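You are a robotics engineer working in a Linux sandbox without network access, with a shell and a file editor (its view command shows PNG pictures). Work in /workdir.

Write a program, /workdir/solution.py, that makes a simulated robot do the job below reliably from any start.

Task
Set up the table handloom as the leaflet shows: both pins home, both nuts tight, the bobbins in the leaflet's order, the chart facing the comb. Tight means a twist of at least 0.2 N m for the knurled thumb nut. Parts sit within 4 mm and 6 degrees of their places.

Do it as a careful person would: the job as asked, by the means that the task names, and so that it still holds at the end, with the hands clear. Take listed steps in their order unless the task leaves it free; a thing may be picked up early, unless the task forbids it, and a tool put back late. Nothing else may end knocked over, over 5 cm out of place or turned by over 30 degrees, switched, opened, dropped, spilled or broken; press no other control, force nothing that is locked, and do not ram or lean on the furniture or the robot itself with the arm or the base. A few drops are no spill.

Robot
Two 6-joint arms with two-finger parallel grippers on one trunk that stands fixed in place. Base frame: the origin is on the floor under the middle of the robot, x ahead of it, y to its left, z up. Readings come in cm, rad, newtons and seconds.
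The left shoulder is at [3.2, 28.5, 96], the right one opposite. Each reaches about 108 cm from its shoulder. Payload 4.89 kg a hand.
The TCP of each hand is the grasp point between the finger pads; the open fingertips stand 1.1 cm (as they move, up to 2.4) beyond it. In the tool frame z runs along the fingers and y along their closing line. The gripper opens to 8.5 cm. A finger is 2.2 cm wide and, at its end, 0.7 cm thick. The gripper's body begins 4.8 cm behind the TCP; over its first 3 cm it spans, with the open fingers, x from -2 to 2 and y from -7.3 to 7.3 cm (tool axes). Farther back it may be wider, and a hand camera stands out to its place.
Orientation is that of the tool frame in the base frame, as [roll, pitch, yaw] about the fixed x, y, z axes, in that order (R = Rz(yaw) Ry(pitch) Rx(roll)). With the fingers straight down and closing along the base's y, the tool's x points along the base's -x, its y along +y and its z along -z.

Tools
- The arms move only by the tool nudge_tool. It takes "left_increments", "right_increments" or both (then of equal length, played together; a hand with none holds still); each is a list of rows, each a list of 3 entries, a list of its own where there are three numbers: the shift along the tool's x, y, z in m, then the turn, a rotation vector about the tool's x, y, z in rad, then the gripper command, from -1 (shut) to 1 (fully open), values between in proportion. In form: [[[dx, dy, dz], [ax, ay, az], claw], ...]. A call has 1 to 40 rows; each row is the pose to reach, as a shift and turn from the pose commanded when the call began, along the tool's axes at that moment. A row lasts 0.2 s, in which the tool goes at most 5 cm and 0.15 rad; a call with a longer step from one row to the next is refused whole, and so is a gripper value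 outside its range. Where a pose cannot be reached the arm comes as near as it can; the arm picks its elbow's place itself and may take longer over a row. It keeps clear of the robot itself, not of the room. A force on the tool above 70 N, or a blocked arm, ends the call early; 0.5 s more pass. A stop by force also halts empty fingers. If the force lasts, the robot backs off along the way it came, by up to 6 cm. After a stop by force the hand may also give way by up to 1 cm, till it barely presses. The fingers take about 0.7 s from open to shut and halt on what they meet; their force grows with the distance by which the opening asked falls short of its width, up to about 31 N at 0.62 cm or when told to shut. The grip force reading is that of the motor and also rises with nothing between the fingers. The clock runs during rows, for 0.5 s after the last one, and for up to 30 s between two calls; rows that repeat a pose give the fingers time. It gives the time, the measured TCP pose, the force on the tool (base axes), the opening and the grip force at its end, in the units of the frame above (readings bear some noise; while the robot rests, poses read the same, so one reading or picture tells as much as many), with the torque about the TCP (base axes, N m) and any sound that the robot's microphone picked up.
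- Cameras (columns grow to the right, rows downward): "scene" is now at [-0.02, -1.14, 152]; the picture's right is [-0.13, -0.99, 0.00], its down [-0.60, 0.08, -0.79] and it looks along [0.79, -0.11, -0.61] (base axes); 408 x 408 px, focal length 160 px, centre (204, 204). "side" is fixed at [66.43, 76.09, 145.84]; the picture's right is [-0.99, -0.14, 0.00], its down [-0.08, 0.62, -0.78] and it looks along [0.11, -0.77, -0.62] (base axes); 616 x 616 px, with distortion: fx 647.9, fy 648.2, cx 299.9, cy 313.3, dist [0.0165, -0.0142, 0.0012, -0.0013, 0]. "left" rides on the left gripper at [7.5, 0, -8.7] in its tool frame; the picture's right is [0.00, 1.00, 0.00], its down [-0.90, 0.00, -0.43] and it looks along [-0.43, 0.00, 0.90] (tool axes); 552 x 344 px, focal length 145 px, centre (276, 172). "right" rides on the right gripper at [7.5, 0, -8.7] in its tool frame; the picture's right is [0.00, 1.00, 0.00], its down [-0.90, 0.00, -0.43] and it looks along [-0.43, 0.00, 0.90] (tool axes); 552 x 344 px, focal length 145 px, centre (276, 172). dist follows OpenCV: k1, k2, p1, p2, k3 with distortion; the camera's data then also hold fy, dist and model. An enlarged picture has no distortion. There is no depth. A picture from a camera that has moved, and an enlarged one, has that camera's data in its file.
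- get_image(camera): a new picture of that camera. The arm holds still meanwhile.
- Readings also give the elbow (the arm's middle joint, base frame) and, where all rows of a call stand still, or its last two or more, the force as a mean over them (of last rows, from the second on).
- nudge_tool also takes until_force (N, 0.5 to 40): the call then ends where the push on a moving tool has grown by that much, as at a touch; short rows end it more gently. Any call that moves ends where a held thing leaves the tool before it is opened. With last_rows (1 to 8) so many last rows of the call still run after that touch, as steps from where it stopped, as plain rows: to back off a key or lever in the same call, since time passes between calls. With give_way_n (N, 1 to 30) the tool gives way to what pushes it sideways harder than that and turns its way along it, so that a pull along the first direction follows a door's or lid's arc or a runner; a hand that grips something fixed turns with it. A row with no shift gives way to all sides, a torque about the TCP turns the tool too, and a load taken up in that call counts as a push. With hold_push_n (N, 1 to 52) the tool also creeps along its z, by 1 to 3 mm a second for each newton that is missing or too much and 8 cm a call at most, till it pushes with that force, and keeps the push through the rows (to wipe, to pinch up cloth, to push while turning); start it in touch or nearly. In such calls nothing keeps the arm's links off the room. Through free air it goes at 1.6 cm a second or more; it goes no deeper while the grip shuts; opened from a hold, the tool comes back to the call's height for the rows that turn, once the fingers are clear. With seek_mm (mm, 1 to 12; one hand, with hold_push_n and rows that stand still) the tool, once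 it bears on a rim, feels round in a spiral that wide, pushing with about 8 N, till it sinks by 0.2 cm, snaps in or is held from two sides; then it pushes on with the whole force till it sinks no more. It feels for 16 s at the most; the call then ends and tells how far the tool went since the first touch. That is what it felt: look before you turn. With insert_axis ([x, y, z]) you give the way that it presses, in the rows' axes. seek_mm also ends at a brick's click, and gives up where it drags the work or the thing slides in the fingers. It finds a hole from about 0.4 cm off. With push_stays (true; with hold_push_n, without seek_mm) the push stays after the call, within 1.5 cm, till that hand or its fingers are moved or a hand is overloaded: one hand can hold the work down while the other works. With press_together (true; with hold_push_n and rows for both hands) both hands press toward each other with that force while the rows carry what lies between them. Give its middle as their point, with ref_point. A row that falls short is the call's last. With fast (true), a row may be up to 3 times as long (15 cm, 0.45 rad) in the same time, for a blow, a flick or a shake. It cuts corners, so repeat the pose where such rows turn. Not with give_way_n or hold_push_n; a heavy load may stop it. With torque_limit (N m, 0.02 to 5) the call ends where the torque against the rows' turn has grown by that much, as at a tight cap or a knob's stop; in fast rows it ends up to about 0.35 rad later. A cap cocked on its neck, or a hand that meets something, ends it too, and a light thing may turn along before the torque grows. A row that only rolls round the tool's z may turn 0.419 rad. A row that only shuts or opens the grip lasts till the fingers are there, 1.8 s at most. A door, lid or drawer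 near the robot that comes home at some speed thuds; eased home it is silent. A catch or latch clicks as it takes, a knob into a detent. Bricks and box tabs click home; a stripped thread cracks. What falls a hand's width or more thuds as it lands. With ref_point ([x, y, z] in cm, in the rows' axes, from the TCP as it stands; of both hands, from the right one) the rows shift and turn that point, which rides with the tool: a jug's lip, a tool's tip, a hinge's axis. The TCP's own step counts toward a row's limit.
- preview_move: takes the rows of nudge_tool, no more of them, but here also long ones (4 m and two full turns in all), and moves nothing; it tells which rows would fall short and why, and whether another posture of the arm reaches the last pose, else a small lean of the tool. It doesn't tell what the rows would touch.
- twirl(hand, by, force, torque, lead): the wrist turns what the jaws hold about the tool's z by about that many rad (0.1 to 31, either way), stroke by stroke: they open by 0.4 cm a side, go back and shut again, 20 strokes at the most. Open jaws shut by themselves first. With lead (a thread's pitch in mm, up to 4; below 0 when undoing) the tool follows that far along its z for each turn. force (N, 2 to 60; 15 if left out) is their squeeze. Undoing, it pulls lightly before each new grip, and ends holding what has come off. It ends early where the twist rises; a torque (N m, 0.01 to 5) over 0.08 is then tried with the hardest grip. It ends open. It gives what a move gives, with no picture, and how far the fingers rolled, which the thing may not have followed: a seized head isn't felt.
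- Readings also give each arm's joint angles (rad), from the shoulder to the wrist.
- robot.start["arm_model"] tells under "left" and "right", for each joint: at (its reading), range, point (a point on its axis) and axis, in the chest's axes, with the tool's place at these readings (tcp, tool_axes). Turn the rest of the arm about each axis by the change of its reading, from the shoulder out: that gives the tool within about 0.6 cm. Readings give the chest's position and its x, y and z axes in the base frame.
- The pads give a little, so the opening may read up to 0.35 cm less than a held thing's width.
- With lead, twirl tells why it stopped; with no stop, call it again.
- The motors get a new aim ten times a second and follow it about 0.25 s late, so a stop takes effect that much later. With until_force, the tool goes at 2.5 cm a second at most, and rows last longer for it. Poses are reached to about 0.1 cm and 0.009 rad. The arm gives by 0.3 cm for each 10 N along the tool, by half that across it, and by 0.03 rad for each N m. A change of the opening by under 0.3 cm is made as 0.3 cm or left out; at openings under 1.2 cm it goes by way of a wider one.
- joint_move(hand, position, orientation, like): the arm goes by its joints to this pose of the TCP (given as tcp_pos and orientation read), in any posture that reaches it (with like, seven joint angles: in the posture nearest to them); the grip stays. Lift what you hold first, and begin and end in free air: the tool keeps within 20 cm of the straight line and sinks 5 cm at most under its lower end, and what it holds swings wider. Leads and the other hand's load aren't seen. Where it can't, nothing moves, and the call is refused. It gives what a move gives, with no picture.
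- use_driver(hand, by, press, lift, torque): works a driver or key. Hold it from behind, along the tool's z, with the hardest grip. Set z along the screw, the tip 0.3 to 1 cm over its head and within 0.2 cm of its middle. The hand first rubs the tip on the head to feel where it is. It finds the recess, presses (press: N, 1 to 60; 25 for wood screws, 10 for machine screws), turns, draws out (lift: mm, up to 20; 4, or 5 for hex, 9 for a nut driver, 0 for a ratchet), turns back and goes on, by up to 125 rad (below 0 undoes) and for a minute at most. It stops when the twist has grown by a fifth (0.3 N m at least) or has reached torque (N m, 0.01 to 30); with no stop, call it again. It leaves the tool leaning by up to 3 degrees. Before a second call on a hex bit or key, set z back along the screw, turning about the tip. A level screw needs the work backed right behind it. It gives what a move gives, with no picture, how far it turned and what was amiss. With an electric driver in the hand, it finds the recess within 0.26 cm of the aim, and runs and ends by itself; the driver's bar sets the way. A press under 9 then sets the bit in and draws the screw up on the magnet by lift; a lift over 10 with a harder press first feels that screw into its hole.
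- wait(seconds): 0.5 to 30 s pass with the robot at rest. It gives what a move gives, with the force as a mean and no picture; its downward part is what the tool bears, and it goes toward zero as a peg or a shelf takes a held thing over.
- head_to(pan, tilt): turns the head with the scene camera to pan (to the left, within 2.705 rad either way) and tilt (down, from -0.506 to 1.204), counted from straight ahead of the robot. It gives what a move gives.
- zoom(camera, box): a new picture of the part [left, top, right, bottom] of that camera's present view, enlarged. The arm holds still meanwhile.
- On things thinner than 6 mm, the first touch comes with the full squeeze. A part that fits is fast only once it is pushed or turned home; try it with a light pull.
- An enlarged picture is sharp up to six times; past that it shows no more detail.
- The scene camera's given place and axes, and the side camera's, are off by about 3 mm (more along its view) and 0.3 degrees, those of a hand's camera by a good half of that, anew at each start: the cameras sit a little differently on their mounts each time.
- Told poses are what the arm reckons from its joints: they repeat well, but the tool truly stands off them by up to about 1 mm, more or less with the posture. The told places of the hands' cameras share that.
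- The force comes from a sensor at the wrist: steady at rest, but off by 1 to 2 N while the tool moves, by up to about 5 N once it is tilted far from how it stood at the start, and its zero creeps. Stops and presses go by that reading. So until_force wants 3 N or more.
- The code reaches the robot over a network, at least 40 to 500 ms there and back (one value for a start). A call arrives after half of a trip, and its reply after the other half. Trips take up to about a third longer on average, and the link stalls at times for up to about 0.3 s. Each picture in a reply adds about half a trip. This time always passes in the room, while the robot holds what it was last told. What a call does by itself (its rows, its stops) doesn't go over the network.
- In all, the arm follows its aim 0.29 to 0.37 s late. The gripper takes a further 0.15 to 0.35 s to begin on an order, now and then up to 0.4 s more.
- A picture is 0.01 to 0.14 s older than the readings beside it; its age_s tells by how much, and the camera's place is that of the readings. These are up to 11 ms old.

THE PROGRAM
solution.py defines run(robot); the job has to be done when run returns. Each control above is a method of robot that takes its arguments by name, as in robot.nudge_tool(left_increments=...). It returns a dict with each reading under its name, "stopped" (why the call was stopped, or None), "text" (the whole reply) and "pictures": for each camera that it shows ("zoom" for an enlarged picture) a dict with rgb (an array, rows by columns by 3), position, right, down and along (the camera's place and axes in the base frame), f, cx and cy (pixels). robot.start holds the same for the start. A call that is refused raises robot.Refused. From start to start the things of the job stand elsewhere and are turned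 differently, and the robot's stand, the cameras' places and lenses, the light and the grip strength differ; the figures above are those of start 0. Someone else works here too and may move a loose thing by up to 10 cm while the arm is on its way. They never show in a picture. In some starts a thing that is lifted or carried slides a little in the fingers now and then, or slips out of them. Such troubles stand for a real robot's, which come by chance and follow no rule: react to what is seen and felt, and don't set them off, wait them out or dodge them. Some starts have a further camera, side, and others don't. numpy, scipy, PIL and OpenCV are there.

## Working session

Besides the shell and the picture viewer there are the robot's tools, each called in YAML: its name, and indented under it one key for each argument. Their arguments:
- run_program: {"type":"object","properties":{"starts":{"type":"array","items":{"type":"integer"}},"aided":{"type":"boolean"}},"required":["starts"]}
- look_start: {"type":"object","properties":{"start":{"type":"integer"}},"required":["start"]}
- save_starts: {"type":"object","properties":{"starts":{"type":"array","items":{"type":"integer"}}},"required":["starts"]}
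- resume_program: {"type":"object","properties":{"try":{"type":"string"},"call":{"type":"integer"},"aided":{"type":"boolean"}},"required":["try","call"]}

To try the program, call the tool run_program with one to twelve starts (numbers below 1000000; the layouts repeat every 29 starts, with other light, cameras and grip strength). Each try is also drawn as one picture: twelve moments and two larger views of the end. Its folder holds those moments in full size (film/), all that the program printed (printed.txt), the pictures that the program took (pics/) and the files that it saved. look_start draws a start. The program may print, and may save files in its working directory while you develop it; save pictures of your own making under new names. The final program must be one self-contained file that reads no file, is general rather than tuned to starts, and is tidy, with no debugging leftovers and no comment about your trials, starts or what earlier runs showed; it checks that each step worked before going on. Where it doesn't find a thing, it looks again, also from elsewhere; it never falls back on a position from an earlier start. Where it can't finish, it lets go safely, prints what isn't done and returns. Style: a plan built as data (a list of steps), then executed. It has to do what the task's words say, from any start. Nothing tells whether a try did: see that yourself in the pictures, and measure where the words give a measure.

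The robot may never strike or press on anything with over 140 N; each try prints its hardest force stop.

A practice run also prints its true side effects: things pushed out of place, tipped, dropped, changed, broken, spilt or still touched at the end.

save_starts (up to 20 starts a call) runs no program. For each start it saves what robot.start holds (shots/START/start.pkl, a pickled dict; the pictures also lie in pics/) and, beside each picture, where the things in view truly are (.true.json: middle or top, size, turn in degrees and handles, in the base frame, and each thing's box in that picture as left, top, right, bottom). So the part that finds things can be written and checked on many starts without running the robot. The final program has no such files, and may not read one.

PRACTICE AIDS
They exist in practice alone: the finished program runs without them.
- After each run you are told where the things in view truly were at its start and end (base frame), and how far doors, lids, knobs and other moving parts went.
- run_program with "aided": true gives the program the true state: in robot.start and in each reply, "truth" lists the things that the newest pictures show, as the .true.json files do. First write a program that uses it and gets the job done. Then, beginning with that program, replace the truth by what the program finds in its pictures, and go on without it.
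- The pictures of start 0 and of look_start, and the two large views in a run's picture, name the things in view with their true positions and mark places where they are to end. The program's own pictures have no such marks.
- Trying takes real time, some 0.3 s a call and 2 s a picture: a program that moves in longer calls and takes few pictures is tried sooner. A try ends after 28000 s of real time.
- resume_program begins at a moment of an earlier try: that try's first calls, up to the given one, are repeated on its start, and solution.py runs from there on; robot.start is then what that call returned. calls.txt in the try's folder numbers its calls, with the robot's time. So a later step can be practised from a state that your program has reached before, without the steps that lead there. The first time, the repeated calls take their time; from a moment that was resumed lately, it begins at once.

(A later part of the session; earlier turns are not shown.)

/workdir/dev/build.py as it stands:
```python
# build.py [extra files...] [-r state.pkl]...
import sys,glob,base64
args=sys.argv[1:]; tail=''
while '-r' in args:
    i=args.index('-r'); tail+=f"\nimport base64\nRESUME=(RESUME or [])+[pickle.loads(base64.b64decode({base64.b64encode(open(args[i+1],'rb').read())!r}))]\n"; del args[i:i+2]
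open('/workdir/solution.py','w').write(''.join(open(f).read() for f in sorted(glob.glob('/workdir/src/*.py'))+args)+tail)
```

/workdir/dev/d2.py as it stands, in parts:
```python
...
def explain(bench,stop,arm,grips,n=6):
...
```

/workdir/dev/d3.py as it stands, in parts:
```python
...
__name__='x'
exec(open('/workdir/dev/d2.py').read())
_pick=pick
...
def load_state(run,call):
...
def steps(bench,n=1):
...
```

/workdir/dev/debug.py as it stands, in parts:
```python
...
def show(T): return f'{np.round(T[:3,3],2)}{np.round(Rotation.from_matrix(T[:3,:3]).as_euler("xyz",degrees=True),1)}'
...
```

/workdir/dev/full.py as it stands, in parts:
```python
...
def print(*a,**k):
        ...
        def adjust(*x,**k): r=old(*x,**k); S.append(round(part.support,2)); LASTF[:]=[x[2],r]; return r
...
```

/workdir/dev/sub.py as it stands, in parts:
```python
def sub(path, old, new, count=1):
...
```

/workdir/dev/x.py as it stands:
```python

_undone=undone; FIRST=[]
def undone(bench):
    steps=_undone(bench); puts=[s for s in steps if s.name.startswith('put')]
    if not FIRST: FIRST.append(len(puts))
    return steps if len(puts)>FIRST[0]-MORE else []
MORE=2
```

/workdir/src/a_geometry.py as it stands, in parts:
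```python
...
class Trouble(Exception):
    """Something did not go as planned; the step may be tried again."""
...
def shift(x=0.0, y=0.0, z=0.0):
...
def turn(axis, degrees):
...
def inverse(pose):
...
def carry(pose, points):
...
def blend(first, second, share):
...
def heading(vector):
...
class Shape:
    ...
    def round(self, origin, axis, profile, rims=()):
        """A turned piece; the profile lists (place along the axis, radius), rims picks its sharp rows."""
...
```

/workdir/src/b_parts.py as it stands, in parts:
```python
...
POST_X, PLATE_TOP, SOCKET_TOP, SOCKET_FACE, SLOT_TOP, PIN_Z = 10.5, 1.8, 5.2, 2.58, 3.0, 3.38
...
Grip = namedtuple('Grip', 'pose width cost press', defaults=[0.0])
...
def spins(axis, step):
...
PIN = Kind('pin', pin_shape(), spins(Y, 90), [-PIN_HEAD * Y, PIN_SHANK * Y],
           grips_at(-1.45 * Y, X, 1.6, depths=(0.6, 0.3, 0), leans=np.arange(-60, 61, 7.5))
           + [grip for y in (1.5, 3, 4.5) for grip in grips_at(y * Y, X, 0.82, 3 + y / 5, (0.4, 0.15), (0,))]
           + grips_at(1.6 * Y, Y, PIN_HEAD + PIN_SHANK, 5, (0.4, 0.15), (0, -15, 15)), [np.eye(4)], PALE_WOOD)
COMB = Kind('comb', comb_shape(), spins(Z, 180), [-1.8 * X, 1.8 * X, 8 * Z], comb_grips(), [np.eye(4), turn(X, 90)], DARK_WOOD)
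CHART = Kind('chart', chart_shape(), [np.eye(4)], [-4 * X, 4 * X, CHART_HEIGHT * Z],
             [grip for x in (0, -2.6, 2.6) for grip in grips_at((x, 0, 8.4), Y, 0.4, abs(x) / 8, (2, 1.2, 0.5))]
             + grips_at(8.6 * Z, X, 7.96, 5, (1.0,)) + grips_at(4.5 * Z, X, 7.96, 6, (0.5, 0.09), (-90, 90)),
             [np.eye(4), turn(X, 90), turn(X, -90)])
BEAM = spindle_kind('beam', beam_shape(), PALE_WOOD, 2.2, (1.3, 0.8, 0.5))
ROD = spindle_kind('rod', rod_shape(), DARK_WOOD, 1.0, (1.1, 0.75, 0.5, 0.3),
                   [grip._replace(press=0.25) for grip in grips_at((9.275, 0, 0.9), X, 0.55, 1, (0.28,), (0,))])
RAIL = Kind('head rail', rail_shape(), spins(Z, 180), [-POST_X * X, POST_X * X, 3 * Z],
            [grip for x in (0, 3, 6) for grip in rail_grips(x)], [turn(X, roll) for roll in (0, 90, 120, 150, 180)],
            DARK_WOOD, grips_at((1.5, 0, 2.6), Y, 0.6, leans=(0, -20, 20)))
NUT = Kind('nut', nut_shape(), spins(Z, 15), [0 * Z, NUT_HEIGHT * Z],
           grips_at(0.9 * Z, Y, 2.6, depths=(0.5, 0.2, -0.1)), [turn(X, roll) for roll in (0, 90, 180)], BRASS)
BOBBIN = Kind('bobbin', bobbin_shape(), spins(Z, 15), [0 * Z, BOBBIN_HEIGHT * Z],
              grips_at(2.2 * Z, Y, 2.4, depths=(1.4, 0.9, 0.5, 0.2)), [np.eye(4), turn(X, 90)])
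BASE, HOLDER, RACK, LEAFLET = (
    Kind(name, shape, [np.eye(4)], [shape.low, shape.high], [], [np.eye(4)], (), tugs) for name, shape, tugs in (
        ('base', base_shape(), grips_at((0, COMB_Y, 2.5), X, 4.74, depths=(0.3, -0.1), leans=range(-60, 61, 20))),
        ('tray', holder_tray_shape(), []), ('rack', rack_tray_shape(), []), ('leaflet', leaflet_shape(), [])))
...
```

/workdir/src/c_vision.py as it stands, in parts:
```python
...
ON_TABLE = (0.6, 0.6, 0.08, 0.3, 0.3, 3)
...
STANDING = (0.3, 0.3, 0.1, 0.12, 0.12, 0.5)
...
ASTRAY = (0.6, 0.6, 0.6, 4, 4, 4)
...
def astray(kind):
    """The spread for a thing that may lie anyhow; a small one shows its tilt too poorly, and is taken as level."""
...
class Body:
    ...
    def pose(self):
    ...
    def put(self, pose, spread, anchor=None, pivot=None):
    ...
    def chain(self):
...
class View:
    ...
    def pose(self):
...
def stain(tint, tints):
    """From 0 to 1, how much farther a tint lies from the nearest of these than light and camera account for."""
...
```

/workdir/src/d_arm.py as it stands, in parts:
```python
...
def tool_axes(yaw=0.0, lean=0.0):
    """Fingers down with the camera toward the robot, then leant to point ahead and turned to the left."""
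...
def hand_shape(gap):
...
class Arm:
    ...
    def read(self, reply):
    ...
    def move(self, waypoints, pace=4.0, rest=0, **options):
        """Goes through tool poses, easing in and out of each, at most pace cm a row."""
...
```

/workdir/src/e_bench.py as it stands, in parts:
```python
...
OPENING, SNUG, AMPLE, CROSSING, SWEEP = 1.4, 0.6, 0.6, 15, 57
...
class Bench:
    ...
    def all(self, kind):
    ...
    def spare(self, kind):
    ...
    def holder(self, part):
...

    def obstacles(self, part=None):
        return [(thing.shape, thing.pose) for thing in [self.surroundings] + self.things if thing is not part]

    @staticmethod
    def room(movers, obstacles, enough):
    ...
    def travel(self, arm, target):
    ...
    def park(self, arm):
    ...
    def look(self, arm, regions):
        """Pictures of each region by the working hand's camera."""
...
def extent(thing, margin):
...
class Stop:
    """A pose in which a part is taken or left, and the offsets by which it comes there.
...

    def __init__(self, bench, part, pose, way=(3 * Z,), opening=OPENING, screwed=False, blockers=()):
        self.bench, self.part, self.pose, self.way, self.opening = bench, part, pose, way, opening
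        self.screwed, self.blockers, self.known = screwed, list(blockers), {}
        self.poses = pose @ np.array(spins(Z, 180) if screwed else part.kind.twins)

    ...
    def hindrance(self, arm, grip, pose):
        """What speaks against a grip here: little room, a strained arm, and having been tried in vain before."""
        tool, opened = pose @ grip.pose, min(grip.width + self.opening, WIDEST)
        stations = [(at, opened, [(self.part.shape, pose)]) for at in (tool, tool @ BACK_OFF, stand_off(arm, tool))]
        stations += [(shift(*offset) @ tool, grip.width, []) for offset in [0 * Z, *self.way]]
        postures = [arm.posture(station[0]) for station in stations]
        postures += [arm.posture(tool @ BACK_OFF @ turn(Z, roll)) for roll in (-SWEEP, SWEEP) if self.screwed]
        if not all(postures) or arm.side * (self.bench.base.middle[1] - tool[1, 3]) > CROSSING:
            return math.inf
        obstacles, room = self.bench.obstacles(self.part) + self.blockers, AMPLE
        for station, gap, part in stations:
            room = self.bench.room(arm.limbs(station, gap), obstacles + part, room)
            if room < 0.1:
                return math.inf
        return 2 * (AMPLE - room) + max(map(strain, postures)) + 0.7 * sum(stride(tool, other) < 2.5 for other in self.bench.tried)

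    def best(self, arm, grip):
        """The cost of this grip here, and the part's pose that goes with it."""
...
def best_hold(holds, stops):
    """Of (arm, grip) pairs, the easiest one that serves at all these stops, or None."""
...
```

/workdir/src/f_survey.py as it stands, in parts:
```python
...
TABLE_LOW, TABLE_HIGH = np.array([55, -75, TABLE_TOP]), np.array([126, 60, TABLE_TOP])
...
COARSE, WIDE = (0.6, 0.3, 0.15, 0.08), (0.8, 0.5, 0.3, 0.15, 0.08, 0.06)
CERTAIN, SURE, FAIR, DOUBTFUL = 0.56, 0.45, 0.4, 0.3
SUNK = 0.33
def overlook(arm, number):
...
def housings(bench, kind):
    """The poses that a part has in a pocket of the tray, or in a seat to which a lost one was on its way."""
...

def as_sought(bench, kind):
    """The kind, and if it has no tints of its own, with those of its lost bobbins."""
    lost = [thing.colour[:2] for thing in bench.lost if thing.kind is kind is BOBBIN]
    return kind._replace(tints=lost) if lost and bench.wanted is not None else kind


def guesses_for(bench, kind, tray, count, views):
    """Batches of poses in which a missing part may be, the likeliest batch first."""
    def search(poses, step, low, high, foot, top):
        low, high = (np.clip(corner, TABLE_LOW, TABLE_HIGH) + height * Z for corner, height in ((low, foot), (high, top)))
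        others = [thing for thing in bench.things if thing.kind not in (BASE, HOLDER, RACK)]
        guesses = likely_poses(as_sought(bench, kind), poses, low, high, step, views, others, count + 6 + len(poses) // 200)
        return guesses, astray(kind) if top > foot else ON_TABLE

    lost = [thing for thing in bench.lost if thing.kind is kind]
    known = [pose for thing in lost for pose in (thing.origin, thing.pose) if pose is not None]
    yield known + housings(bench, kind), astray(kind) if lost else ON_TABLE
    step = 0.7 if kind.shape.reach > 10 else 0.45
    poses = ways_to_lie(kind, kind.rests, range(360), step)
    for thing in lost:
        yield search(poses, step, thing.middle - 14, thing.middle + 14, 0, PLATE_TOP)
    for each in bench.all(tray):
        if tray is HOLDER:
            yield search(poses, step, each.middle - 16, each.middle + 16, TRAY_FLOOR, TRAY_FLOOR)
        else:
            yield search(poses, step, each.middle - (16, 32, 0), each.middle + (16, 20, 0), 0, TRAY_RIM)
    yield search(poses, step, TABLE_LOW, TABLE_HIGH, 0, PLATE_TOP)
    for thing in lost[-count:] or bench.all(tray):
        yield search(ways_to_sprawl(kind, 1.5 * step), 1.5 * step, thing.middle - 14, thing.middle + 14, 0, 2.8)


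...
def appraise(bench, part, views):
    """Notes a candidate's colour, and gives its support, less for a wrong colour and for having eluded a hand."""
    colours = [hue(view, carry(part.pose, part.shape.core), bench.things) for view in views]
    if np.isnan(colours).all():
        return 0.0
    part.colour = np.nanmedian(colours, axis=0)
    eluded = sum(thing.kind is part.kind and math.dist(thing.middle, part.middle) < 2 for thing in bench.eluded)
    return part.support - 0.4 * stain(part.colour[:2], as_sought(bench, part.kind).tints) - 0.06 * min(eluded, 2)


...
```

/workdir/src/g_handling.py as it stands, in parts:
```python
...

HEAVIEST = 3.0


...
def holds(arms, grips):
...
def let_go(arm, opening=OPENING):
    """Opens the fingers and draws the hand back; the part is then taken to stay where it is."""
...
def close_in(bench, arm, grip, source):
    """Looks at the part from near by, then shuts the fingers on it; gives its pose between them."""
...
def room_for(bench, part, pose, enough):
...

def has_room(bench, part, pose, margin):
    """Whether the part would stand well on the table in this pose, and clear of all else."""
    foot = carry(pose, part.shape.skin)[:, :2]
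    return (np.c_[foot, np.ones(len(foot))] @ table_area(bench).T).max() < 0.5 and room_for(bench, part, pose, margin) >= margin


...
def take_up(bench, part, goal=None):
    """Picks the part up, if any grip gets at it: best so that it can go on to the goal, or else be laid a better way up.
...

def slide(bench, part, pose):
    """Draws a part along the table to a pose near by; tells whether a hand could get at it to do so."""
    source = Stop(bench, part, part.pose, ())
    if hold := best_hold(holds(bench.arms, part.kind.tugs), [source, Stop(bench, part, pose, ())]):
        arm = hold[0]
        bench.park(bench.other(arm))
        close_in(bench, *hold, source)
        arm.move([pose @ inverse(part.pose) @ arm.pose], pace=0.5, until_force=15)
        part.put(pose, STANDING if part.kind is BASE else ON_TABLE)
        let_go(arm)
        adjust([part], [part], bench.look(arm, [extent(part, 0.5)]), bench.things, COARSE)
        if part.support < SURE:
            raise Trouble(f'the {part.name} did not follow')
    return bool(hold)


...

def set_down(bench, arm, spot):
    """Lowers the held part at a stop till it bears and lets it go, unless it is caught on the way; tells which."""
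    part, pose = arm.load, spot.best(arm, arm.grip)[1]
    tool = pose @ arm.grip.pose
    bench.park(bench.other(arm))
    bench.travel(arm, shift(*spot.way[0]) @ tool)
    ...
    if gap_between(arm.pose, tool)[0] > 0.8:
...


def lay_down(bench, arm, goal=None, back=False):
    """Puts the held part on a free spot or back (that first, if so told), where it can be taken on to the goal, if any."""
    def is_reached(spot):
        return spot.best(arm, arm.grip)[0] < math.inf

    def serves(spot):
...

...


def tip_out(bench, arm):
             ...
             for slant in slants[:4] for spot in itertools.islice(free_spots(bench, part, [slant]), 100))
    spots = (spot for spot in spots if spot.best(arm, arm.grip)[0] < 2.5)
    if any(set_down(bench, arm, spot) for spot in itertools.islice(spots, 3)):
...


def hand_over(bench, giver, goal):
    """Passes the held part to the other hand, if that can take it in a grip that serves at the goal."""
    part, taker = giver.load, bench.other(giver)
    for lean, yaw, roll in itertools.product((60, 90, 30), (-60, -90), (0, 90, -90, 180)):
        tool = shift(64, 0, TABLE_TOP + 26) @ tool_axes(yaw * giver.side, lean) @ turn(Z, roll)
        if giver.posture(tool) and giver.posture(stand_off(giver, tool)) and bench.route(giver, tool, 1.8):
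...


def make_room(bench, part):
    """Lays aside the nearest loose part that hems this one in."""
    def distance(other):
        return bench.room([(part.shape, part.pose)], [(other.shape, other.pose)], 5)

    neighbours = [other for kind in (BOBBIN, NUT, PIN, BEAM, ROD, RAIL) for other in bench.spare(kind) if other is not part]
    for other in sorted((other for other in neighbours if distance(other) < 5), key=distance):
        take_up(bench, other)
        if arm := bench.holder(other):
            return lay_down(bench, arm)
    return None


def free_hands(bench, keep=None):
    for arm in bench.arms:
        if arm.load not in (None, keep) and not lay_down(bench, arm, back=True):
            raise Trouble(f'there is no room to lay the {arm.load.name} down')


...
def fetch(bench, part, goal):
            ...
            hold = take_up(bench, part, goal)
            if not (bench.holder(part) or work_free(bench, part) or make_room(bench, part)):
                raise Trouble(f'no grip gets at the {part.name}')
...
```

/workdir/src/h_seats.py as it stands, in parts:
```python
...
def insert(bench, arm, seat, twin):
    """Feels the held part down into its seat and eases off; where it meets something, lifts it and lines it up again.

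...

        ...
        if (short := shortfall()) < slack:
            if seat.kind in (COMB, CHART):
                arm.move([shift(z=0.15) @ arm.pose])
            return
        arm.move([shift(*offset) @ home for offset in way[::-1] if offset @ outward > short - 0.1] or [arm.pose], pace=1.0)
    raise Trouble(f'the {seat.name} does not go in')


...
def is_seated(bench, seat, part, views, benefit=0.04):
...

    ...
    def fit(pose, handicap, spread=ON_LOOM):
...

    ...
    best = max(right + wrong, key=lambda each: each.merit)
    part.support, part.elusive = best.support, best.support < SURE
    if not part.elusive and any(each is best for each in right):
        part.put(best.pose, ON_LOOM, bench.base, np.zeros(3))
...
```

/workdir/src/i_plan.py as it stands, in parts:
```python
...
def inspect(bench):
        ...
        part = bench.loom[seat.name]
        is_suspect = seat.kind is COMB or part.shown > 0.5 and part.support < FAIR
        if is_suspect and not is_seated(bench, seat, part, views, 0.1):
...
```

View /tmp/a.jpg

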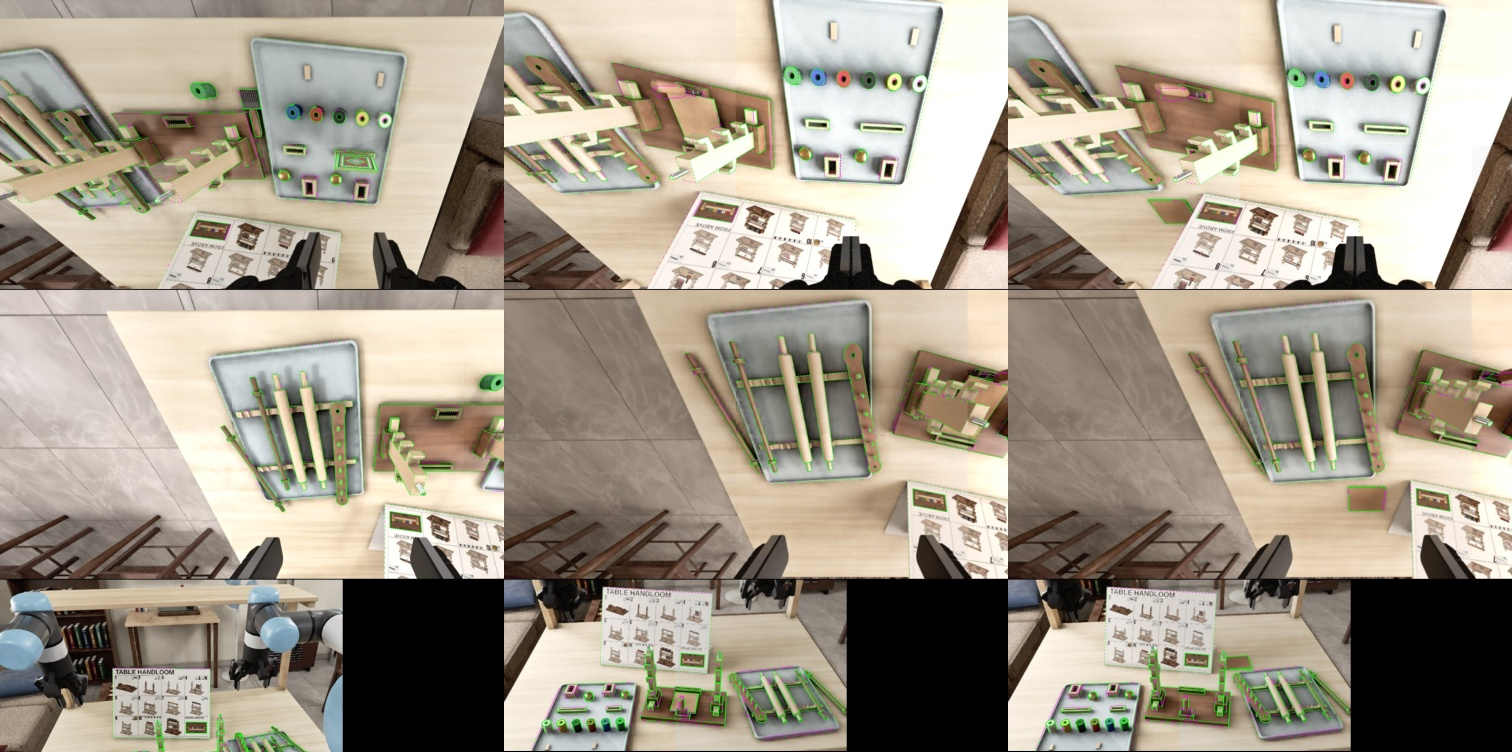

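```bash
cd /workdir; cp -r src bak/src_041; cat > /tmp/p.py <<'EOF'
import sys; sys.path.insert(0,'/workdir/dev')
from sub import sub
# chart: askew hypotheses, stricter seat test, phantoms
sub('src/f_survey.py','''def as_sought(bench, kind):''','''def askew(pose):
    """The poses of a chart that has dropped into a slot with one corner only."""
    return [pose @ shift(x=side * (reach - 4)) @ turn(Y, -side * heading((8 - reach, SLOT_TOP - PLATE_TOP))) @ shift(x=4 * side)
            for side in (-1, 1) for reach in (1, 2.5, 4)]


def as_sought(bench, kind):''')
sub('src/f_survey.py','''    yield known + housings(bench, kind), astray(kind) if lost else ON_TABLE
''','''    known += [pose for slot in housings(bench, kind) if lost and kind is CHART for pose in askew(slot)]
    yield known + housings(bench, kind), astray(kind) if lost else ON_TABLE
''')
sub('src/f_survey.py','''    """Notes a candidate's colour, and gives its support, less for a wrong colour and for having eluded a hand."""''',
'''    """Notes a candidate's colour, and gives its support, less for a wrong colour and for having eluded a hand.

    A fallen chart counts less too, for its plain outline fits many things by chance."""''')
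sub('src/f_survey.py','''    return part.support - 0.4 * stain(part.colour[:2], as_sought(bench, part.kind).tints) - 0.06 * min(eluded, 2)
''','''    doubt = 0.06 * min(eluded, 2) + 0.1 * (part.kind is CHART and part.pose[2, 2] < 0.9)
    return part.support - 0.4 * stain(part.colour[:2], as_sought(bench, part.kind).tints) - doubt
''')
sub('src/h_seats.py','''    if seat.kind in (COMB, CHART):
        (right if seat.kind is CHART else wrong).extend(fit(home @ turn(X, lean), benefit) for lean in (-5, 5))
''','''    if seat.kind in (COMB, CHART):
        (right if seat.kind is CHART else wrong).extend(fit(home @ turn(X, lean), benefit) for lean in (-5, 5))
    if seat.kind is CHART:
        wrong += [fit(pose, benefit, ASTRAY) for pose in askew(home)]
''')
sub('src/h_seats.py','''    part.support, part.elusive = best.support, best.support < SURE
''','''    part.support, part.elusive = best.support, best.support < (PRINT_SURE - benefit if seat.kind is CHART else SURE)
''')
sub('src/f_survey.py','''CERTAIN, SURE, FAIR, DOUBTFUL = 0.56, 0.45, 0.4, 0.3''','''PRINT_SURE, CERTAIN, SURE, FAIR, DOUBTFUL = 0.62, 0.56, 0.45, 0.4, 0.3''')
sub('src/i_plan.py','is_suspect = seat.kind is COMB or','is_suspect = seat.kind in (COMB, CHART) or')
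# stops that overlook neighbours
sub('src/e_bench.py','''    def obstacles(self, part=None):
        return [(thing.shape, thing.pose) for thing in [self.surroundings] + self.things if thing is not part]
''','''    def obstacles(self, *ignored):
        return [(thing.shape, thing.pose) for thing in [self.surroundings] + self.things if thing not in ignored]
''')
sub('src/e_bench.py','''opening=OPENING, screwed=False, blockers=()):''','''opening=OPENING, screwed=False, blockers=(), ignored=()):''')
sub('src/e_bench.py','''        self.screwed, self.blockers, self.known = screwed, list(blockers), {}''','''        self.screwed, self.blockers, self.ignored, self.known = screwed, list(blockers), ignored, {}''')
sub('src/e_bench.py','''self.bench.obstacles(self.part) + self.blockers''','''self.bench.obstacles(self.part, *self.ignored) + self.blockers''')
s=open('/workdir/src/g_handling.py').read()
a=s.index('def slide('); b=s.index('def set_down(')
sub('src/g_handling.py',s[a:b],'''def dabs(bench, part):
    """Tugs that are no more than the shut fingertips, pressed on the middle of a part."""
    found = []
    for yaw, lean in itertools.product(range(-90, 91, 30), (0, 25)):
        tool = shift(*part.middle) @ tool_axes(yaw, lean) @ shift(z=-6)
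        for _ in range(6):
            tool = tool @ shift(z=bench.room([(hand_shape(0), tool)], [(part.shape, part.pose)], 3) - 0.15)
        found.append(Grip(inverse(part.pose) @ tool, 0.0, lean / 25, 0.4))
    return found


def slide(bench, part, pose, pressed=False):
    """Draws a part to a pose near by, pinched or pressed; tells whether a hand could get at it to do so."""
    tugs, opening = (dabs(bench, part), 0) if pressed else (part.kind.tugs, OPENING)
    source, end = (Stop(bench, part, at, (), opening) for at in (part.pose, pose))
    if hold := best_hold(holds(bench.arms, tugs), [source, end]):
        arm, feel = hold[0], {'hold_push_n': 5} if pressed else {'until_force': 15}
        bench.park(bench.other(arm))
        close_in(bench, *hold, source)
        arm.move([pose @ inverse(part.pose) @ arm.pose], pace=0.5, **feel)
        part.put(pose, STANDING if part.kind is BASE else ON_TABLE)
        let_go(arm, opening)
        adjust([part], [part], bench.look(arm, [extent(part, 0.5)]), bench.things, COARSE)
        if part.support < SURE:
            raise Trouble(f'the {part.name} did not follow')
    return bool(hold)


def is_in_reach(bench, part, pose, **options):
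    return best_hold(holds(bench.arms, part.kind.grips), [Stop(bench, part, pose, **options)]) is not None


def slides_from(bench, part, pose):
    """The poses to which a part can be drawn straight along the table, the near and roomy ones first."""
    def is_clear(end):
        return (carry(end, part.shape.skin)[:, 0].min() > TABLE_LOW[0] + 3
                and all(room_for(bench, part, blend(pose, end, share), 0) > least for share in (0.15, 0.3, 0.6, 1)))

    least = room_for(bench, part, pose, 0) - 0.1
    for reaches in ((2.5, 4), (7,)):
        ends = [shift(*carry(spin, reach * X)) @ pose for reach in reaches for spin in spins(Z, 15)]
        yield from sorted(filter(is_clear, ends), key=lambda end: -room_for(bench, part, shift(z=1) @ end, 2))[:10]


def work_free(bench, part, pressed=False):
    """Slides a part away from what it lies against: to where the fingers get at it, or else half way there."""
    ends = list(slides_from(bench, part, part.pose)) if pressed or part.kind.tugs else []
    direct = (end for end in ends if is_in_reach(bench, part, end))
    halfway = (end for end in ends[::-1]
               if any(is_in_reach(bench, part, onward) for onward in itertools.islice(slides_from(bench, part, end), 2)))
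    return any(slide(bench, part, end, pressed) for end in itertools.islice(itertools.chain(direct, halfway), 4))


''')
sub('src/g_handling.py','''def lay_down(bench, arm, goal=None, back=False):
    """Puts the held part on a free spot or back (that first, if so told), where it can be taken on to the goal, if any."""
    def is_reached(spot):
        return spot.best(arm, arm.grip)[0] < math.inf
''','''def lay_down(bench, arm, goal=None, back=False, away_from=None):
    """Puts the held part on a free spot or back (that first, if so told), where it can be taken on to the goal, if any."""
    def is_reached(spot):
        is_apart = not away_from or distance_between(bench, away_from, part, spot.pose) >= ELBOW_ROOM
        return is_apart and spot.best(arm, arm.grip)[0] < math.inf
''')
sub('src/g_handling.py','''HEAVIEST = 3.0
''','''HEAVIEST, ELBOW_ROOM = 3.0, 5.0
''')
sub('src/g_handling.py','''def has_room(bench, part, pose, margin):''','''def distance_between(bench, part, other, pose):
    """How far, up to the elbow room, the other thing would be from the part in this pose."""
    return bench.room([(part.shape, part.pose)], [(other.shape, pose)], ELBOW_ROOM)


def has_room(bench, part, pose, margin):''')
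s=open('/workdir/src/g_handling.py').read()
a=s.index('def make_room('); b=s.index('def free_hands(')
sub('src/g_handling.py',s[a:b],'''def make_room(bench, part):
    """Lays aside the nearest of the loose parts round this one, if it is they that keep the fingers off."""
    def distance(other):
        return distance_between(bench, part, other, other.pose)

    loose = [other for kind in (BOBBIN, NUT, PIN, BEAM, ROD, RAIL) for other in bench.spare(kind) if other is not part]
    neighbours = sorted((other for other in loose if distance(other) < ELBOW_ROOM), key=distance)
    if neighbours and is_in_reach(bench, part, part.pose, way=part.way_in, opening=SNUG, ignored=neighbours):
        for other in neighbours:
            take_up(bench, other)
            if arm := bench.holder(other):
                return lay_down(bench, arm, away_from=part) or lay_down(bench, arm, back=True) and False
    return False


''')
sub('src/g_handling.py','''                return lay_down(bench, arm, away_from=part) or lay_down(bench, arm, back=True) and False
    return False
''','''                if lay_down(bench, arm, away_from=part):
                    return True
                free_hands(bench)
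    return False
''')
sub('src/g_handling.py','''            if not (bench.holder(part) or work_free(bench, part) or make_room(bench, part)):''',
'''            if not (bench.holder(part) or work_free(bench, part) or make_room(bench, part) or work_free(bench, part, True)):''')
sub('src/g_handling.py','''    part, taker = giver.load, bench.other(giver)
''','''    part, taker = giver.load, bench.other(giver)
    bench.travel(giver, overlook(giver, 1))
''')
sub('src/g_handling.py','''    spots = (spot for spot in spots if spot.best(arm, arm.grip)[0] < 2.5)''','''    spots = (spot for spot in spots if spot.pose[0, 3] < 88 and spot.best(arm, arm.grip)[0] < 2.5)''')
EOF
python3 /tmp/p.py; cat > /tmp/e1.py <<'EOF'
import sys; A=sys.argv[1:]
sys.argv=['x']
exec(open('/workdir/dev/d3.py').read())
def why(*a): pass
_sl=slide
def slide(bench,part,pose,pressed=False):
    d=pose[:3,3]-part.pose[:3,3]; r=_sl(bench,part,pose,pressed); print('  slide',part.name,d,pressed,r,flush=True); return r
for a in A: run_,c=a.split('/'); print(a,flush=True); steps(load_state(run_,int(c)))
EOF
(OMP_NUM_THREADS=1 timeout 500 python3 /tmp/e1.py 041_start435/168 2>&1 | grep -v '^$' | cut -c1-200 > /tmp/o1.txt) & OMP_NUM_THREADS=1 timeout 500 python3 /tmp/e1.py 041_start438/211 041_start438/240 2>&1 | grep -v '^$' | cut -c1-200; wait; cat /tmp/o1.txt
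```

```text
041_start438/211
  pick chart right w7.96 cost6.0 open1.4 [74.54 -3.38 77.51][179.4  -8.  168. ]
  lay_down right False;  hand_over right True;
 ok put the chart in place 12
041_start438/240
 TROUBLE put the chart in place no grip gets at the chart 18
041_start435/168
 TROUBLE put the comb in place the fingers missed the comb 10
```

```bash
cd /workdir; sed -i 's/^_sl=slide/_ci=close_in\ndef close_in(bench,arm,grip,source):\n    arm.grasp=grip.width\n    if not grip.width: print("  dab",arm.name,show(source.best(arm,grip)[1]@grip.pose))\n    return _ci(bench,arm,grip,source)\n_sl=slide/' /tmp/e1.py; cat > /tmp/e2.py <<'EOF'
import sys
sys.argv=['x']
exec(open('/workdir/dev/d3.py').read())
bench=load_state('041_start438',240); part=bench.spare(CHART)[0]; print(show(part.pose))
ends=list(slides_from(bench,part,part.pose)); print([ (e[:2,3]-part.pose[:2,3]).round(1).tolist() for e in ends])
explain(bench,Stop(bench,part,part.pose,(3*Z,),0),bench.arms[1],dabs(bench,part),3)
explain(bench,Stop(bench,part,ends[-1]),bench.arms[1],CHART.grips,3)
EOF
(OMP_NUM_THREADS=1 timeout 500 python3 /tmp/e1.py 041_start435/168 2>&1 | grep -v '^$' | cut -c1-200 > /tmp/o1.txt) & OMP_NUM_THREADS=1 timeout 500 python3 /tmp/e2.py 2>&1 | cut -c1-400; wait; cat /tmp/o1.txt
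```

```text
[ 97.57 -19.08  74.1 ][90.2  0.1  0.5]
[[2.5, 0.0], [2.4, 0.6], [2.2, 1.2], [-0.6, -2.4], [0.0, -2.5], [0.6, -2.4], [1.2, -2.2], [1.8, -1.8], [2.2, -1.2], [2.4, -0.6], [7.0, 0.0], [0.0, -7.0], [1.8, -6.8], [3.5, -6.1], [4.9, -4.9], [6.1, -3.5], [6.8, -1.8], [-1.8, -6.8], [6.8, 1.8]]
   right 0.14 [ 97.62 -24.08  76.83][180.   0. 180.] inf ['at unreach', 'off unreach', 'hov unreach']
   right 0.19 [ 97.62 -24.08  76.83][180.   0. 150.] inf ['at unreach', 'off unreach', 'hov unreach']
   right 0.19 [ 97.62 -24.08  76.83][-180.    0. -150.] inf ['at unreach', 'off unreach', 'hov unreach']
   right 3.83 [104.02 -25.57  74.07][ -90.1    0.2 -104.5] inf ['at unreach', 'off unreach', 'hov unreach']
   right 3.84 [104.02 -25.78  74.07][ 90.   -0.2 105.5] inf ['at unreach', 'off unreach', 'hov unreach']
   right 3.87 [104.06 -25.47  74.07][ -90.2    0.1 -119.5] inf ['at unreach', 'off unreach', 'hov unreach']
041_start435/168
  dab left [73.97  7.81 78.3 ][-180.    0.  -90.]
  slide comb [-7.  0.  0.] True True
  pick comb left w1.6 cost2.3 open0.6 [67.16  7.79 77.19][179.4  37.5 179.3]
  lay_down left True;  pick comb left w1.6 cost2.3 open1.4 [67.   -3.15 77.1 ][180. -30.  90.]
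 ok put the comb in place 16
```

```bash
cd /workdir; sed -i 's/^MORE=2/MORE=1/' dev/x.py; python3 dev/build.py dev/debug.py dev/full.py dev/x.py -r runs/041_start435/state_168.pkl -r runs/041_start438/state_211.pkl -r runs/041_start437/state_205.pkl; python3 - <<'EOF'
import pickle
for f in('041_start435/state_168','041_start438/state_211','041_start437/state_205'):
    s=pickle.load(open(f'/workdir/runs/{f}.pkl','rb')); print([d['pose'][:3,3].round(1).tolist() for d in s['arms']])
EOF
grep -n "def restore" -B12 -A14 dev/debug.py | cut -c1-220
```

```text
[[78.0, 27.0, 109.9], [78.0, -27.0, 109.8]]
[[78.1, 27.1, 110.0], [78.0, -27.0, 110.0]]
[[89.3, 0.7, 94.1], [66.6, -42.0, 106.0]]
75-View.__init__ = _vi
76-KINDS = {k.name: k for k in globals().copy().values() if isinstance(k, Kind)}
77-def dump_body(bench, t):
78-    ref = lambda a: None if a is None else next((arm.name for arm in bench.arms if arm.hand is a), None) or bench.things.index(a)
79-    return dict(name=t.name, kind=t.kind and t.kind.name, local=t.local, prior=t.prior, anchor=ref(t.anchor), spread=t.spread, pivot=t.pivot,
80-                extra={k: v for k, v in vars(t).items() if k not in ('name', 'kind', 'local', 'prior', 'anchor', 'spread', 'pivot', 'shape')})
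81-def snapshot(bench):
82-    return dict(head=bench.head.mount.pose, things=[dump_body(bench, t) for t in bench.things], loom={k: bench.things.index(t) for k, t in bench.loom.items()},
83-                arms=[dict(pose=a.pose, gap=a.gap, claw=a.claw, grasp=a.grasp, mount=a.camera.mount.pose, load=a.load and bench.things.index(a.load)) for a in bench.arms],
84-                extra={k: v for k, v in vars(bench).items() if k in ('wanted', 'achieved')})
85-def other_shape(name):
86-    return KINDS[name].shape
87:def restore(bench, s, poses=False):
88-    bench.things = [Body(np.eye(4), ASTRAY, KINDS[d['kind']].shape if d['kind'] else other_shape(d['name']), d['name'], KINDS.get(d['kind'])) for d in s['things']]
89-    for t, d in zip(bench.things, s['things']):
90-        t.local, t.prior, t.spread, t.pivot = d['local'], d['prior'], d['spread'], d['pivot']; vars(t).update(d['extra'])
91-        a = d['anchor']; t.anchor = None if a is None else bench.arms[a == 'right'].hand if isinstance(a, str) else bench.things[a]
92-    bench.loom = {k: bench.things[i] for k, i in s['loom'].items()}; vars(bench).update(s['extra'])
93-    bench.head.mount.put(s.get('head', bench.head.mount.pose), HEAD_CAMERA)
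94-    for a, d in zip(bench.arms, s['arms']):
95-        a.claw = d['claw']; a.grasp = d.get('grasp', 0); a.camera.mount.put(d['mount'], CALIBRATED, pivot=carry(inverse(LENS), Z)); a.load = None if d['load'] is None else bench.things[d['load']]
96-        if poses: a.hand.local, a.gap = d['pose'], d['gap']
97-_adjust2 = adjust
98-def adjust(free, seen, views, others, *a, **k):
99-    bench = BENCH[0]
100-    if not QUIET[0] and bench and all(t in bench.things for t in seen) and not os.environ.get('NOPIC'):
101-        s = snapshot(bench); s.update(free=[bench.things.index(t) for t in free if t in bench.things], seen=[bench.things.index(t) for t in seen],
```

resume_program:
  try: "041_start435"
  call: 168

```text
start 435: the program ran to its end; ended at 331 s after 43 calls; force stops 0; side effects: none; picture: runs/042_start435/film.png
truly, at the start (base frame, cm): loom base middle [80.5, -7.0, 76.6], turned -90.0 degrees; locking pin middle [68.1, 30.1, 75.4], turned -5.0 degrees; loom upright middle [89.7, 17.3, 85.7], turned -95.0 degrees; locking pin middle [67.0, 16.7, 75.4], turned -5.0 degrees; loom upright middle [90.7, 30.3, 85.7], turned -95.0 degrees; warp beam middle [80.1, -33.9, 76.7], turned 5.0 degrees; warp beam middle [80.5, -38.9, 76.7], turned 5.0 degrees; head rail middle [85.1, -28.7, 77.4], turned 1.0 degrees; heddle rod middle [88.6, -49.2, 75.9], turned -159.0 degrees; red wool bobbin middle [73.7, 20.9, 76.4], turned -95.0 degrees; blue wool bobbin middle [73.3, 16.6, 76.4], turned -95.0 degrees; yellow wool bobbin middle [74.4, 29.7, 76.4], turned -95.0 degrees; cream wool bobbin middle [74.8, 34.1, 76.4], turned -95.0 degrees; green wool bobbin middle [73.0, 12.2, 76.4], turned -95.0 degrees; black wool bobbin middle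 [74.1, 25.3, 76.4], turned -95.0 degrees; carpet chart middle [82.0, 28.5, 79.6], turned -95.0 degrees
truly, at the end (base frame, cm): loom base middle [80.7, -7.0, 76.6], turned -90.0 degrees; locking pin middle [79.8, -17.6, 77.3], turned -91.0 degrees; loom upright middle [80.7, 3.5, 86.9], turned -90.0 degrees; locking pin middle [79.8, 3.5, 77.3], turned -90.0 degrees; loom upright middle [80.7, -17.5, 86.9], turned -90.0 degrees; warp beam middle [80.1, -33.9, 76.7], turned 5.0 degrees; warp beam middle [80.5, -38.9, 76.7], turned 5.0 degrees; head rail middle [85.1, -28.7, 77.4], turned 1.0 degrees; heddle rod middle [88.6, -49.2, 75.9], turned -159.0 degrees; red wool bobbin middle [73.7, 20.9, 76.4], turned -95.0 degrees; blue wool bobbin middle [73.3, 16.6, 76.4], turned -95.0 degrees; yellow wool bobbin middle [74.4, 29.7, 76.4], turned -95.0 degrees; cream wool bobbin middle [74.8, 34.1, 76.4], turned -95.0 degrees; green wool bobbin middle [73.0, 12.2, 76.4], turned -95.0 degrees; black wool bobbin middle [74.1, 25.3, 76.4], turned -95.0 degrees; carpet chart middle [82.0, 28.5, 79.6], turned -95.0 degrees
the loom is set up
end call 43 t330.2 cpu18
```

resume_program:
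  try: "041_start438"
  call: 211

```text
start 438: the program ran to its end; ended at 1017 s after 241 calls; force stops 0; side effects: none; picture: runs/043_start438/film.png
truly, at the start (base frame, cm): loom base middle [75.0, -3.5, 76.6], turned -102.0 degrees; locking pin middle [62.1, 34.5, 75.4], turned -3.0 degrees; loom upright middle [84.0, 22.4, 85.7], turned -93.0 degrees; locking pin middle [61.4, 21.0, 75.4], turned -3.0 degrees; loom upright middle [84.6, 35.4, 85.7], turned -93.0 degrees; warp beam middle [75.4, -33.0, 76.7], turned 3.0 degrees; warp beam middle [75.7, -38.0, 76.7], turned 3.0 degrees; head rail middle [76.5, -24.2, 77.4], turned -166.0 degrees; heddle rod middle [76.2, -46.5, 76.1], turned 3.0 degrees; red wool bobbin middle [67.9, 25.5, 76.4], turned -93.0 degrees; blue wool bobbin middle [67.7, 21.1, 76.4], turned -93.0 degrees; yellow wool bobbin middle [68.4, 34.3, 76.4], turned -93.0 degrees; cream wool bobbin middle [68.6, 38.7, 76.4], turned -93.0 degrees; green wool bobbin middle [67.5, 16.7, 76.4], turned -93.0 degrees; black wool bobbin middle [68.1, 29.9, 76.4], turned -93.0 degrees; carpet chart middle [76.0, 33.3, 79.6], turned -93.0 degrees
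truly, at the end (base frame, cm): loom base middle [75.3, -3.6, 76.6], turned -102.0 degrees; locking pin middle [72.2, -13.7, 77.3], turned -101.0 degrees; loom upright middle [77.4, 6.7, 86.9], turned -102.0 degrees; locking pin middle [76.5, 6.9, 77.3], turned -101.0 degrees; loom upright middle [73.1, -13.9, 86.9], turned -102.0 degrees; warp beam middle [75.4, -33.0, 76.7], turned 3.0 degrees; warp beam middle [75.7, -38.0, 76.7], turned 3.0 degrees; head rail middle [76.5, -24.2, 77.4], turned -166.0 degrees; heddle rod middle [76.2, -46.5, 76.1], turned 3.0 degrees; red wool bobbin middle [67.9, 25.5, 76.4], turned -93.0 degrees; blue wool bobbin middle [67.7, 21.1, 76.4], turned -93.0 degrees; yellow wool bobbin middle [68.4, 34.3, 76.4], turned -93.0 degrees; cream wool bobbin middle [68.6, 38.7, 76.4], turned -93.0 degrees; green wool bobbin middle [67.5, 16.7, 76.4], turned -93.0 degrees; black wool bobbin middle [68.1, 29.9, 76.4], turned -93.0 degrees; carpet chart middle [62.0, -6.1, 75.1], turned -163.0 degrees
! back out right [74.55 -3.41 80.58][179.8  -8.8 168.3]
[call 3-17 t419] put the chart in place: the chart is not where it was
[call 33-35 t447] put the chart in place: the right hand did not arrive (stopped in row 11 (right hand): the held thing left the tool; the commanded pose is now the measured one)
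[call 35-36 t451] find the parts and read the leaflet: the chart slipped out of the fingers
! lost chart 0.24/1.1 at [ 78.6  -27.03 109.21]
[call 78-78 t536] put the chart in place: the chart is nowhere to be seen
[call 122-122 t663] put the chart in place: the chart is nowhere to be seen
[call 166-175 t849] put the chart in place: the fingers missed the chart
! lost chart 0.27/4.3 at [ 88.23 -26.33  79.8 ]
[call 219-223 t992] put the chart in place: the chart lies the other way round
not done: put the chart in place; put the lower be
end call 241 t1016.4 cpu8631
```

resume_program:
  try: "041_start437"
  call: 205

```text
start 437: the program ran to its end; ended at 351 s after 42 calls; force stops 0; side effects: none; picture: runs/044_start437/film.png
truly, at the start (base frame, cm): loom base middle [85.3, -2.0, 76.6], turned -91.0 degrees; locking pin middle [68.7, 35.6, 75.4], turned -3.0 degrees; loom upright middle [90.6, 23.3, 85.7], turned -93.0 degrees; locking pin middle [68.0, 22.1, 75.4], turned -3.0 degrees; loom upright middle [91.3, 36.3, 85.7], turned -93.0 degrees; warp beam middle [80.6, -28.1, 76.7], turned 1.0 degrees; warp beam middle [80.7, -33.1, 76.7], turned 1.0 degrees; head rail middle [80.6, -22.1, 77.4], turned 1.0 degrees; heddle rod middle [85.0, -46.0, 75.6], turned 170.0 degrees; red wool bobbin middle [74.5, 26.6, 76.4], turned -93.0 degrees; blue wool bobbin middle [74.3, 22.2, 76.4], turned -93.0 degrees; yellow wool bobbin middle [75.0, 35.4, 76.4], turned -93.0 degrees; cream wool bobbin middle [75.3, 39.7, 76.4], turned -93.0 degrees; green wool bobbin middle [74.0, 17.8, 76.4], turned -93.0 degrees; black wool bobbin middle [74.8, 31.0, 76.4], turned -93.0 degrees; carpet chart middle [82.7, 34.3, 79.6], turned -93.0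 degrees
truly, at the end (base frame, cm): loom base middle [83.5, -2.1, 76.6], turned -89.0 degrees; locking pin middle [82.7, -12.5, 77.3], turned -90.0 degrees; loom upright middle [83.4, 8.5, 86.9], turned -89.0 degrees; locking pin middle [82.5, 8.4, 77.3], turned -89.0 degrees; loom upright middle [83.6, -12.6, 86.9], turned -89.0 degrees; warp beam middle [80.6, -28.1, 76.7], turned 1.0 degrees; warp beam middle [80.7, -33.1, 76.7], turned 1.0 degrees; head rail middle [80.6, -22.1, 77.4], turned 1.0 degrees; heddle rod middle [85.0, -46.0, 75.6], turned 170.0 degrees; red wool bobbin middle [74.5, 26.6, 76.4], turned -93.0 degrees; blue wool bobbin middle [74.3, 22.2, 76.4], turned -93.0 degrees; yellow wool bobbin middle [75.0, 35.4, 76.4], turned -93.0 degrees; cream wool bobbin middle [75.3, 39.7, 76.4], turned -93.0 degrees; green wool bobbin middle [74.0, 17.8, 76.4], turned -93.0 degrees; black wool bobbin middle [74.8, 31.0, 76.4], turned -93.0 degrees; carpet chart middle [89.2, -2.0, 80.8], turned -90.0 degrees
! lost chart 0.78/5.5 at [89.31  0.75 90.32]
the loom is set up
end call 42 t351.0 cpu7
```

```bash
cd /workdir; cut -c1-200 runs/043_start438/log.txt | grep -v "mounts\|   at " | sed 's/  stock.*\(char[0-9./]*\).*missing/ stock \1 missing/; s/  stock.*missing/ stock missing/' | head -60; ls runs/043_start438 | tr '\n' ' '
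```

```text
== put the chart in place call 3 t366.5 cpu1
 > close_in t375.6 right
  fit1 chart 0.87/1.9 d[-0.03 -0.04  0.03][-0.3  0.9  0.3]
  t386.7 right -> [74.52 -3.42 77.54][179.9  -8.8 168.2] err[ 0.04  0.03 -0.04] F[0.0, 0.2, -0.1] gap8.5 
  weight chart 0.7
 > lay_down t391.4 right
 > hand_over t391.4 right
! back out right [74.55 -3.41 80.58][179.8  -8.8 168.3]
  t402.1 right -> [75.45 -3.62 86.51][179.8  -8.8 168.3] err[-0.04  0.04 -0.05] F[-0.9, 0.2, -0.7] gap7.99 
 > close_in t412.5 left
  fit2 chart 0.24/1.1 d[ 0.07  0.12 -0.08][-0.2  0.1  0.1]
put the chart in place: the chart is not where it was
== find the parts and read the leaflet call 17 t418.7 cpu13
  stock base0.65/6.8 tray0.50/6.5 rack0.58/6.1 leaf0.74/5.6 upri0.71/7.5 upri0.73/6.4 nut0.80/6.2 nut0.81/5.1 bobb0.74/7.2 bobb0.71/7.4 bobb0.72/7.3 bobb0.75/7.1 pin0.62/5.6 head0.68/8.6 beam0.72/6.0 
== put the chart in place call 33 t426.8 cpu15
 > lay_down t426.8 right
 > hand_over t426.8 right
  SOUND heard: thud
  TEXT turn about the tool's z of: [3.491, -2.443]
chest position: [-0.0, -0.01, 95.99]
chest axes: [[1.0, 0.0, 0.0], [0.0, 1.0, 0.0001], [0.0, -0.0001, 1.0]]
head pan, tilt: [-0.098, 0.618]
heard: thud
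stopped in row 11 (right hand): the held thing left the tool; the commanded pose is now the measured one
  t447.3 right -> [ 64.   0. 100.][-180.   60. -120.] err[ 1.05 -7.53  2.02] F[-1.1, -0.2, 0.9] gap5.96 stopped in row 11 (right hand): the held thing left the tool; the commanded pose is now the meas
put the chart in place: the right hand did not arrive (stopped in row 11 (right hand): the held thing left the tool; the commanded pose is now the measured one)
== find the parts and read the leaflet call 35 t447.3 cpu20
  stock base0.65/6.8 tray0.50/6.5 rack0.58/6.1 leaf0.74/5.6 upri0.71/7.5 upri0.73/6.4 nut0.80/6.2 nut0.81/5.1 bobb0.74/7.2 bobb0.71/7.4 bobb0.72/7.3 bobb0.75/7.1 pin0.62/5.6 head0.68/8.6 beam0.72/6.0 
find the parts and read the leaflet: the chart slipped out of the fingers
== find the parts and read the leaflet call 36 t451.4 cpu21
! lost chart 0.24/1.1 at [ 78.6  -27.03 109.21]
  stock base0.63/6.9 tray0.43/6.3 rack0.52/5.6 leaf0.65/6.0 upri0.74/7.3 upri0.67/4.0 nut0.84/6.6 nut0.80/6.1 bobb0.77/5.0 bobb0.76/5.0 bobb0.76/5.0 bobb0.78/5.0 pin0.70/2.2 head0.66/8.3 beam0.69/5.7 
== put the chart in place call 78 t536.3 cpu2491
put the chart in place: the chart is nowhere to be seen
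== find the parts and read the leaflet call 78 t536.3 cpu2491
  stock base0.62/6.9 tray0.43/6.3 rack0.53/5.6 leaf0.66/6.0 upri0.72/7.3 upri0.69/4.0 nut0.81/6.5 nut0.81/6.0 bobb0.78/5.0 bobb0.77/5.0 bobb0.76/5.0 bobb0.78/5.0 pin0.74/2.2 head0.66/8.3 beam0.69/5.7 
== put the chart in place call 122 t663.3 cpu4796
put the chart in place: the chart is nowhere to be seen
== find the parts and read the leaflet call 122 t663.3 cpu4796
  stock base0.63/6.9 tray0.44/6.3 rack0.54/5.6 leaf0.65/6.0 upri0.76/7.3 upri0.72/4.0 nut0.84/6.6 nut0.80/6.1 bobb0.77/5.0 bobb0.77/5.0 bobb0.77/5.0 bobb0.78/5.0 pin0.74/1.6 head0.67/8.3 beam0.69/5.7 
== put the chart in place call 166 t789.7 cpu6794
 > close_in t831.0 right
  fit3 chart 0.63/1.1 d[0.   0.3  0.05][-0.8 -0.8 -0.4]
  t842.2 right -> [ 86.93 -25.24  83.57][159.2  11.4  89. ] err[ 0.02 -0.06  0.  ] F[-1.6, 0.5, 0.0] gap1.8 
  weight chart 0.6
put the chart in place: the fingers missed the chart
== find the parts and read the leaflet call 175 t849.2 cpu6794
! lost chart 0.27/4.3 at [ 88.23 -26.33  79.8 ]
  stock base0.64/6.9 tray0.44/6.3 rack0.55/5.6 leaf0.65/6.0 upri0.74/7.3 upri0.69/4.0 nut0.81/6.5 nut0.81/6.0 bobb0.77/5.0 bobb0.77/5.0 bobb0.76/5.0 bobb0.78/5.0 pin0.65/2.2 head0.67/8.3 beam0.70/5.7 
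== put the chart in place call 219 t941.2 cpu8624
 > close_in t983.2 left
  fit4 chart 0.86/1.9 d[ 0.1  -0.07 -0.37][ 1.2 -3.4  0.5]
  fit5 
  fit6 
  fit7 
  weight chart -0.2
put the chart in place: the chart lies the other way round
== find the parts and read the leaflet call 223 t992.1 cpu8629
  stock base0.67/6.8 tray0.51/6.5 rack0.59/6.1 leaf0.72/5.7 upri0.74/7.5 upri0.74/6.4 nut0.81/6.2 nut0.82/5.1 bobb0.78/7.2 bobb0.75/7.4 bobb0.74/7.3 bobb0.77/7.1 pin0.67/5.6 head0.72/8.7 beam0.73/6.0 
not done: put the chart in place; put the lower beam in place; put the front rod in place; put the back rod in place; put the upper beam in place; put the head rail in place; put the left nut in place
calls.txt film film.png fit001.jpg fit001.pkl fit002.jpg fit002.pkl fit003.jpg fit003.pkl fit004.jpg fit004.pkl fit005.jpg fit006.jpg fit007.jpg log.txt pics printed.txt solution.py state_122.pkl state_166.pkl state_17.pkl state_175.pkl state_219.pkl state_223.pkl state_241.pkl state_3.pkl state_33.pkl state_35.pkl state_36.pkl state_78.pkl stock_122.jpg stock_17.jpg stock_175.jpg stock_223.jpg stock_35.jpg stock_36.jpg stock_78.jpg 
```

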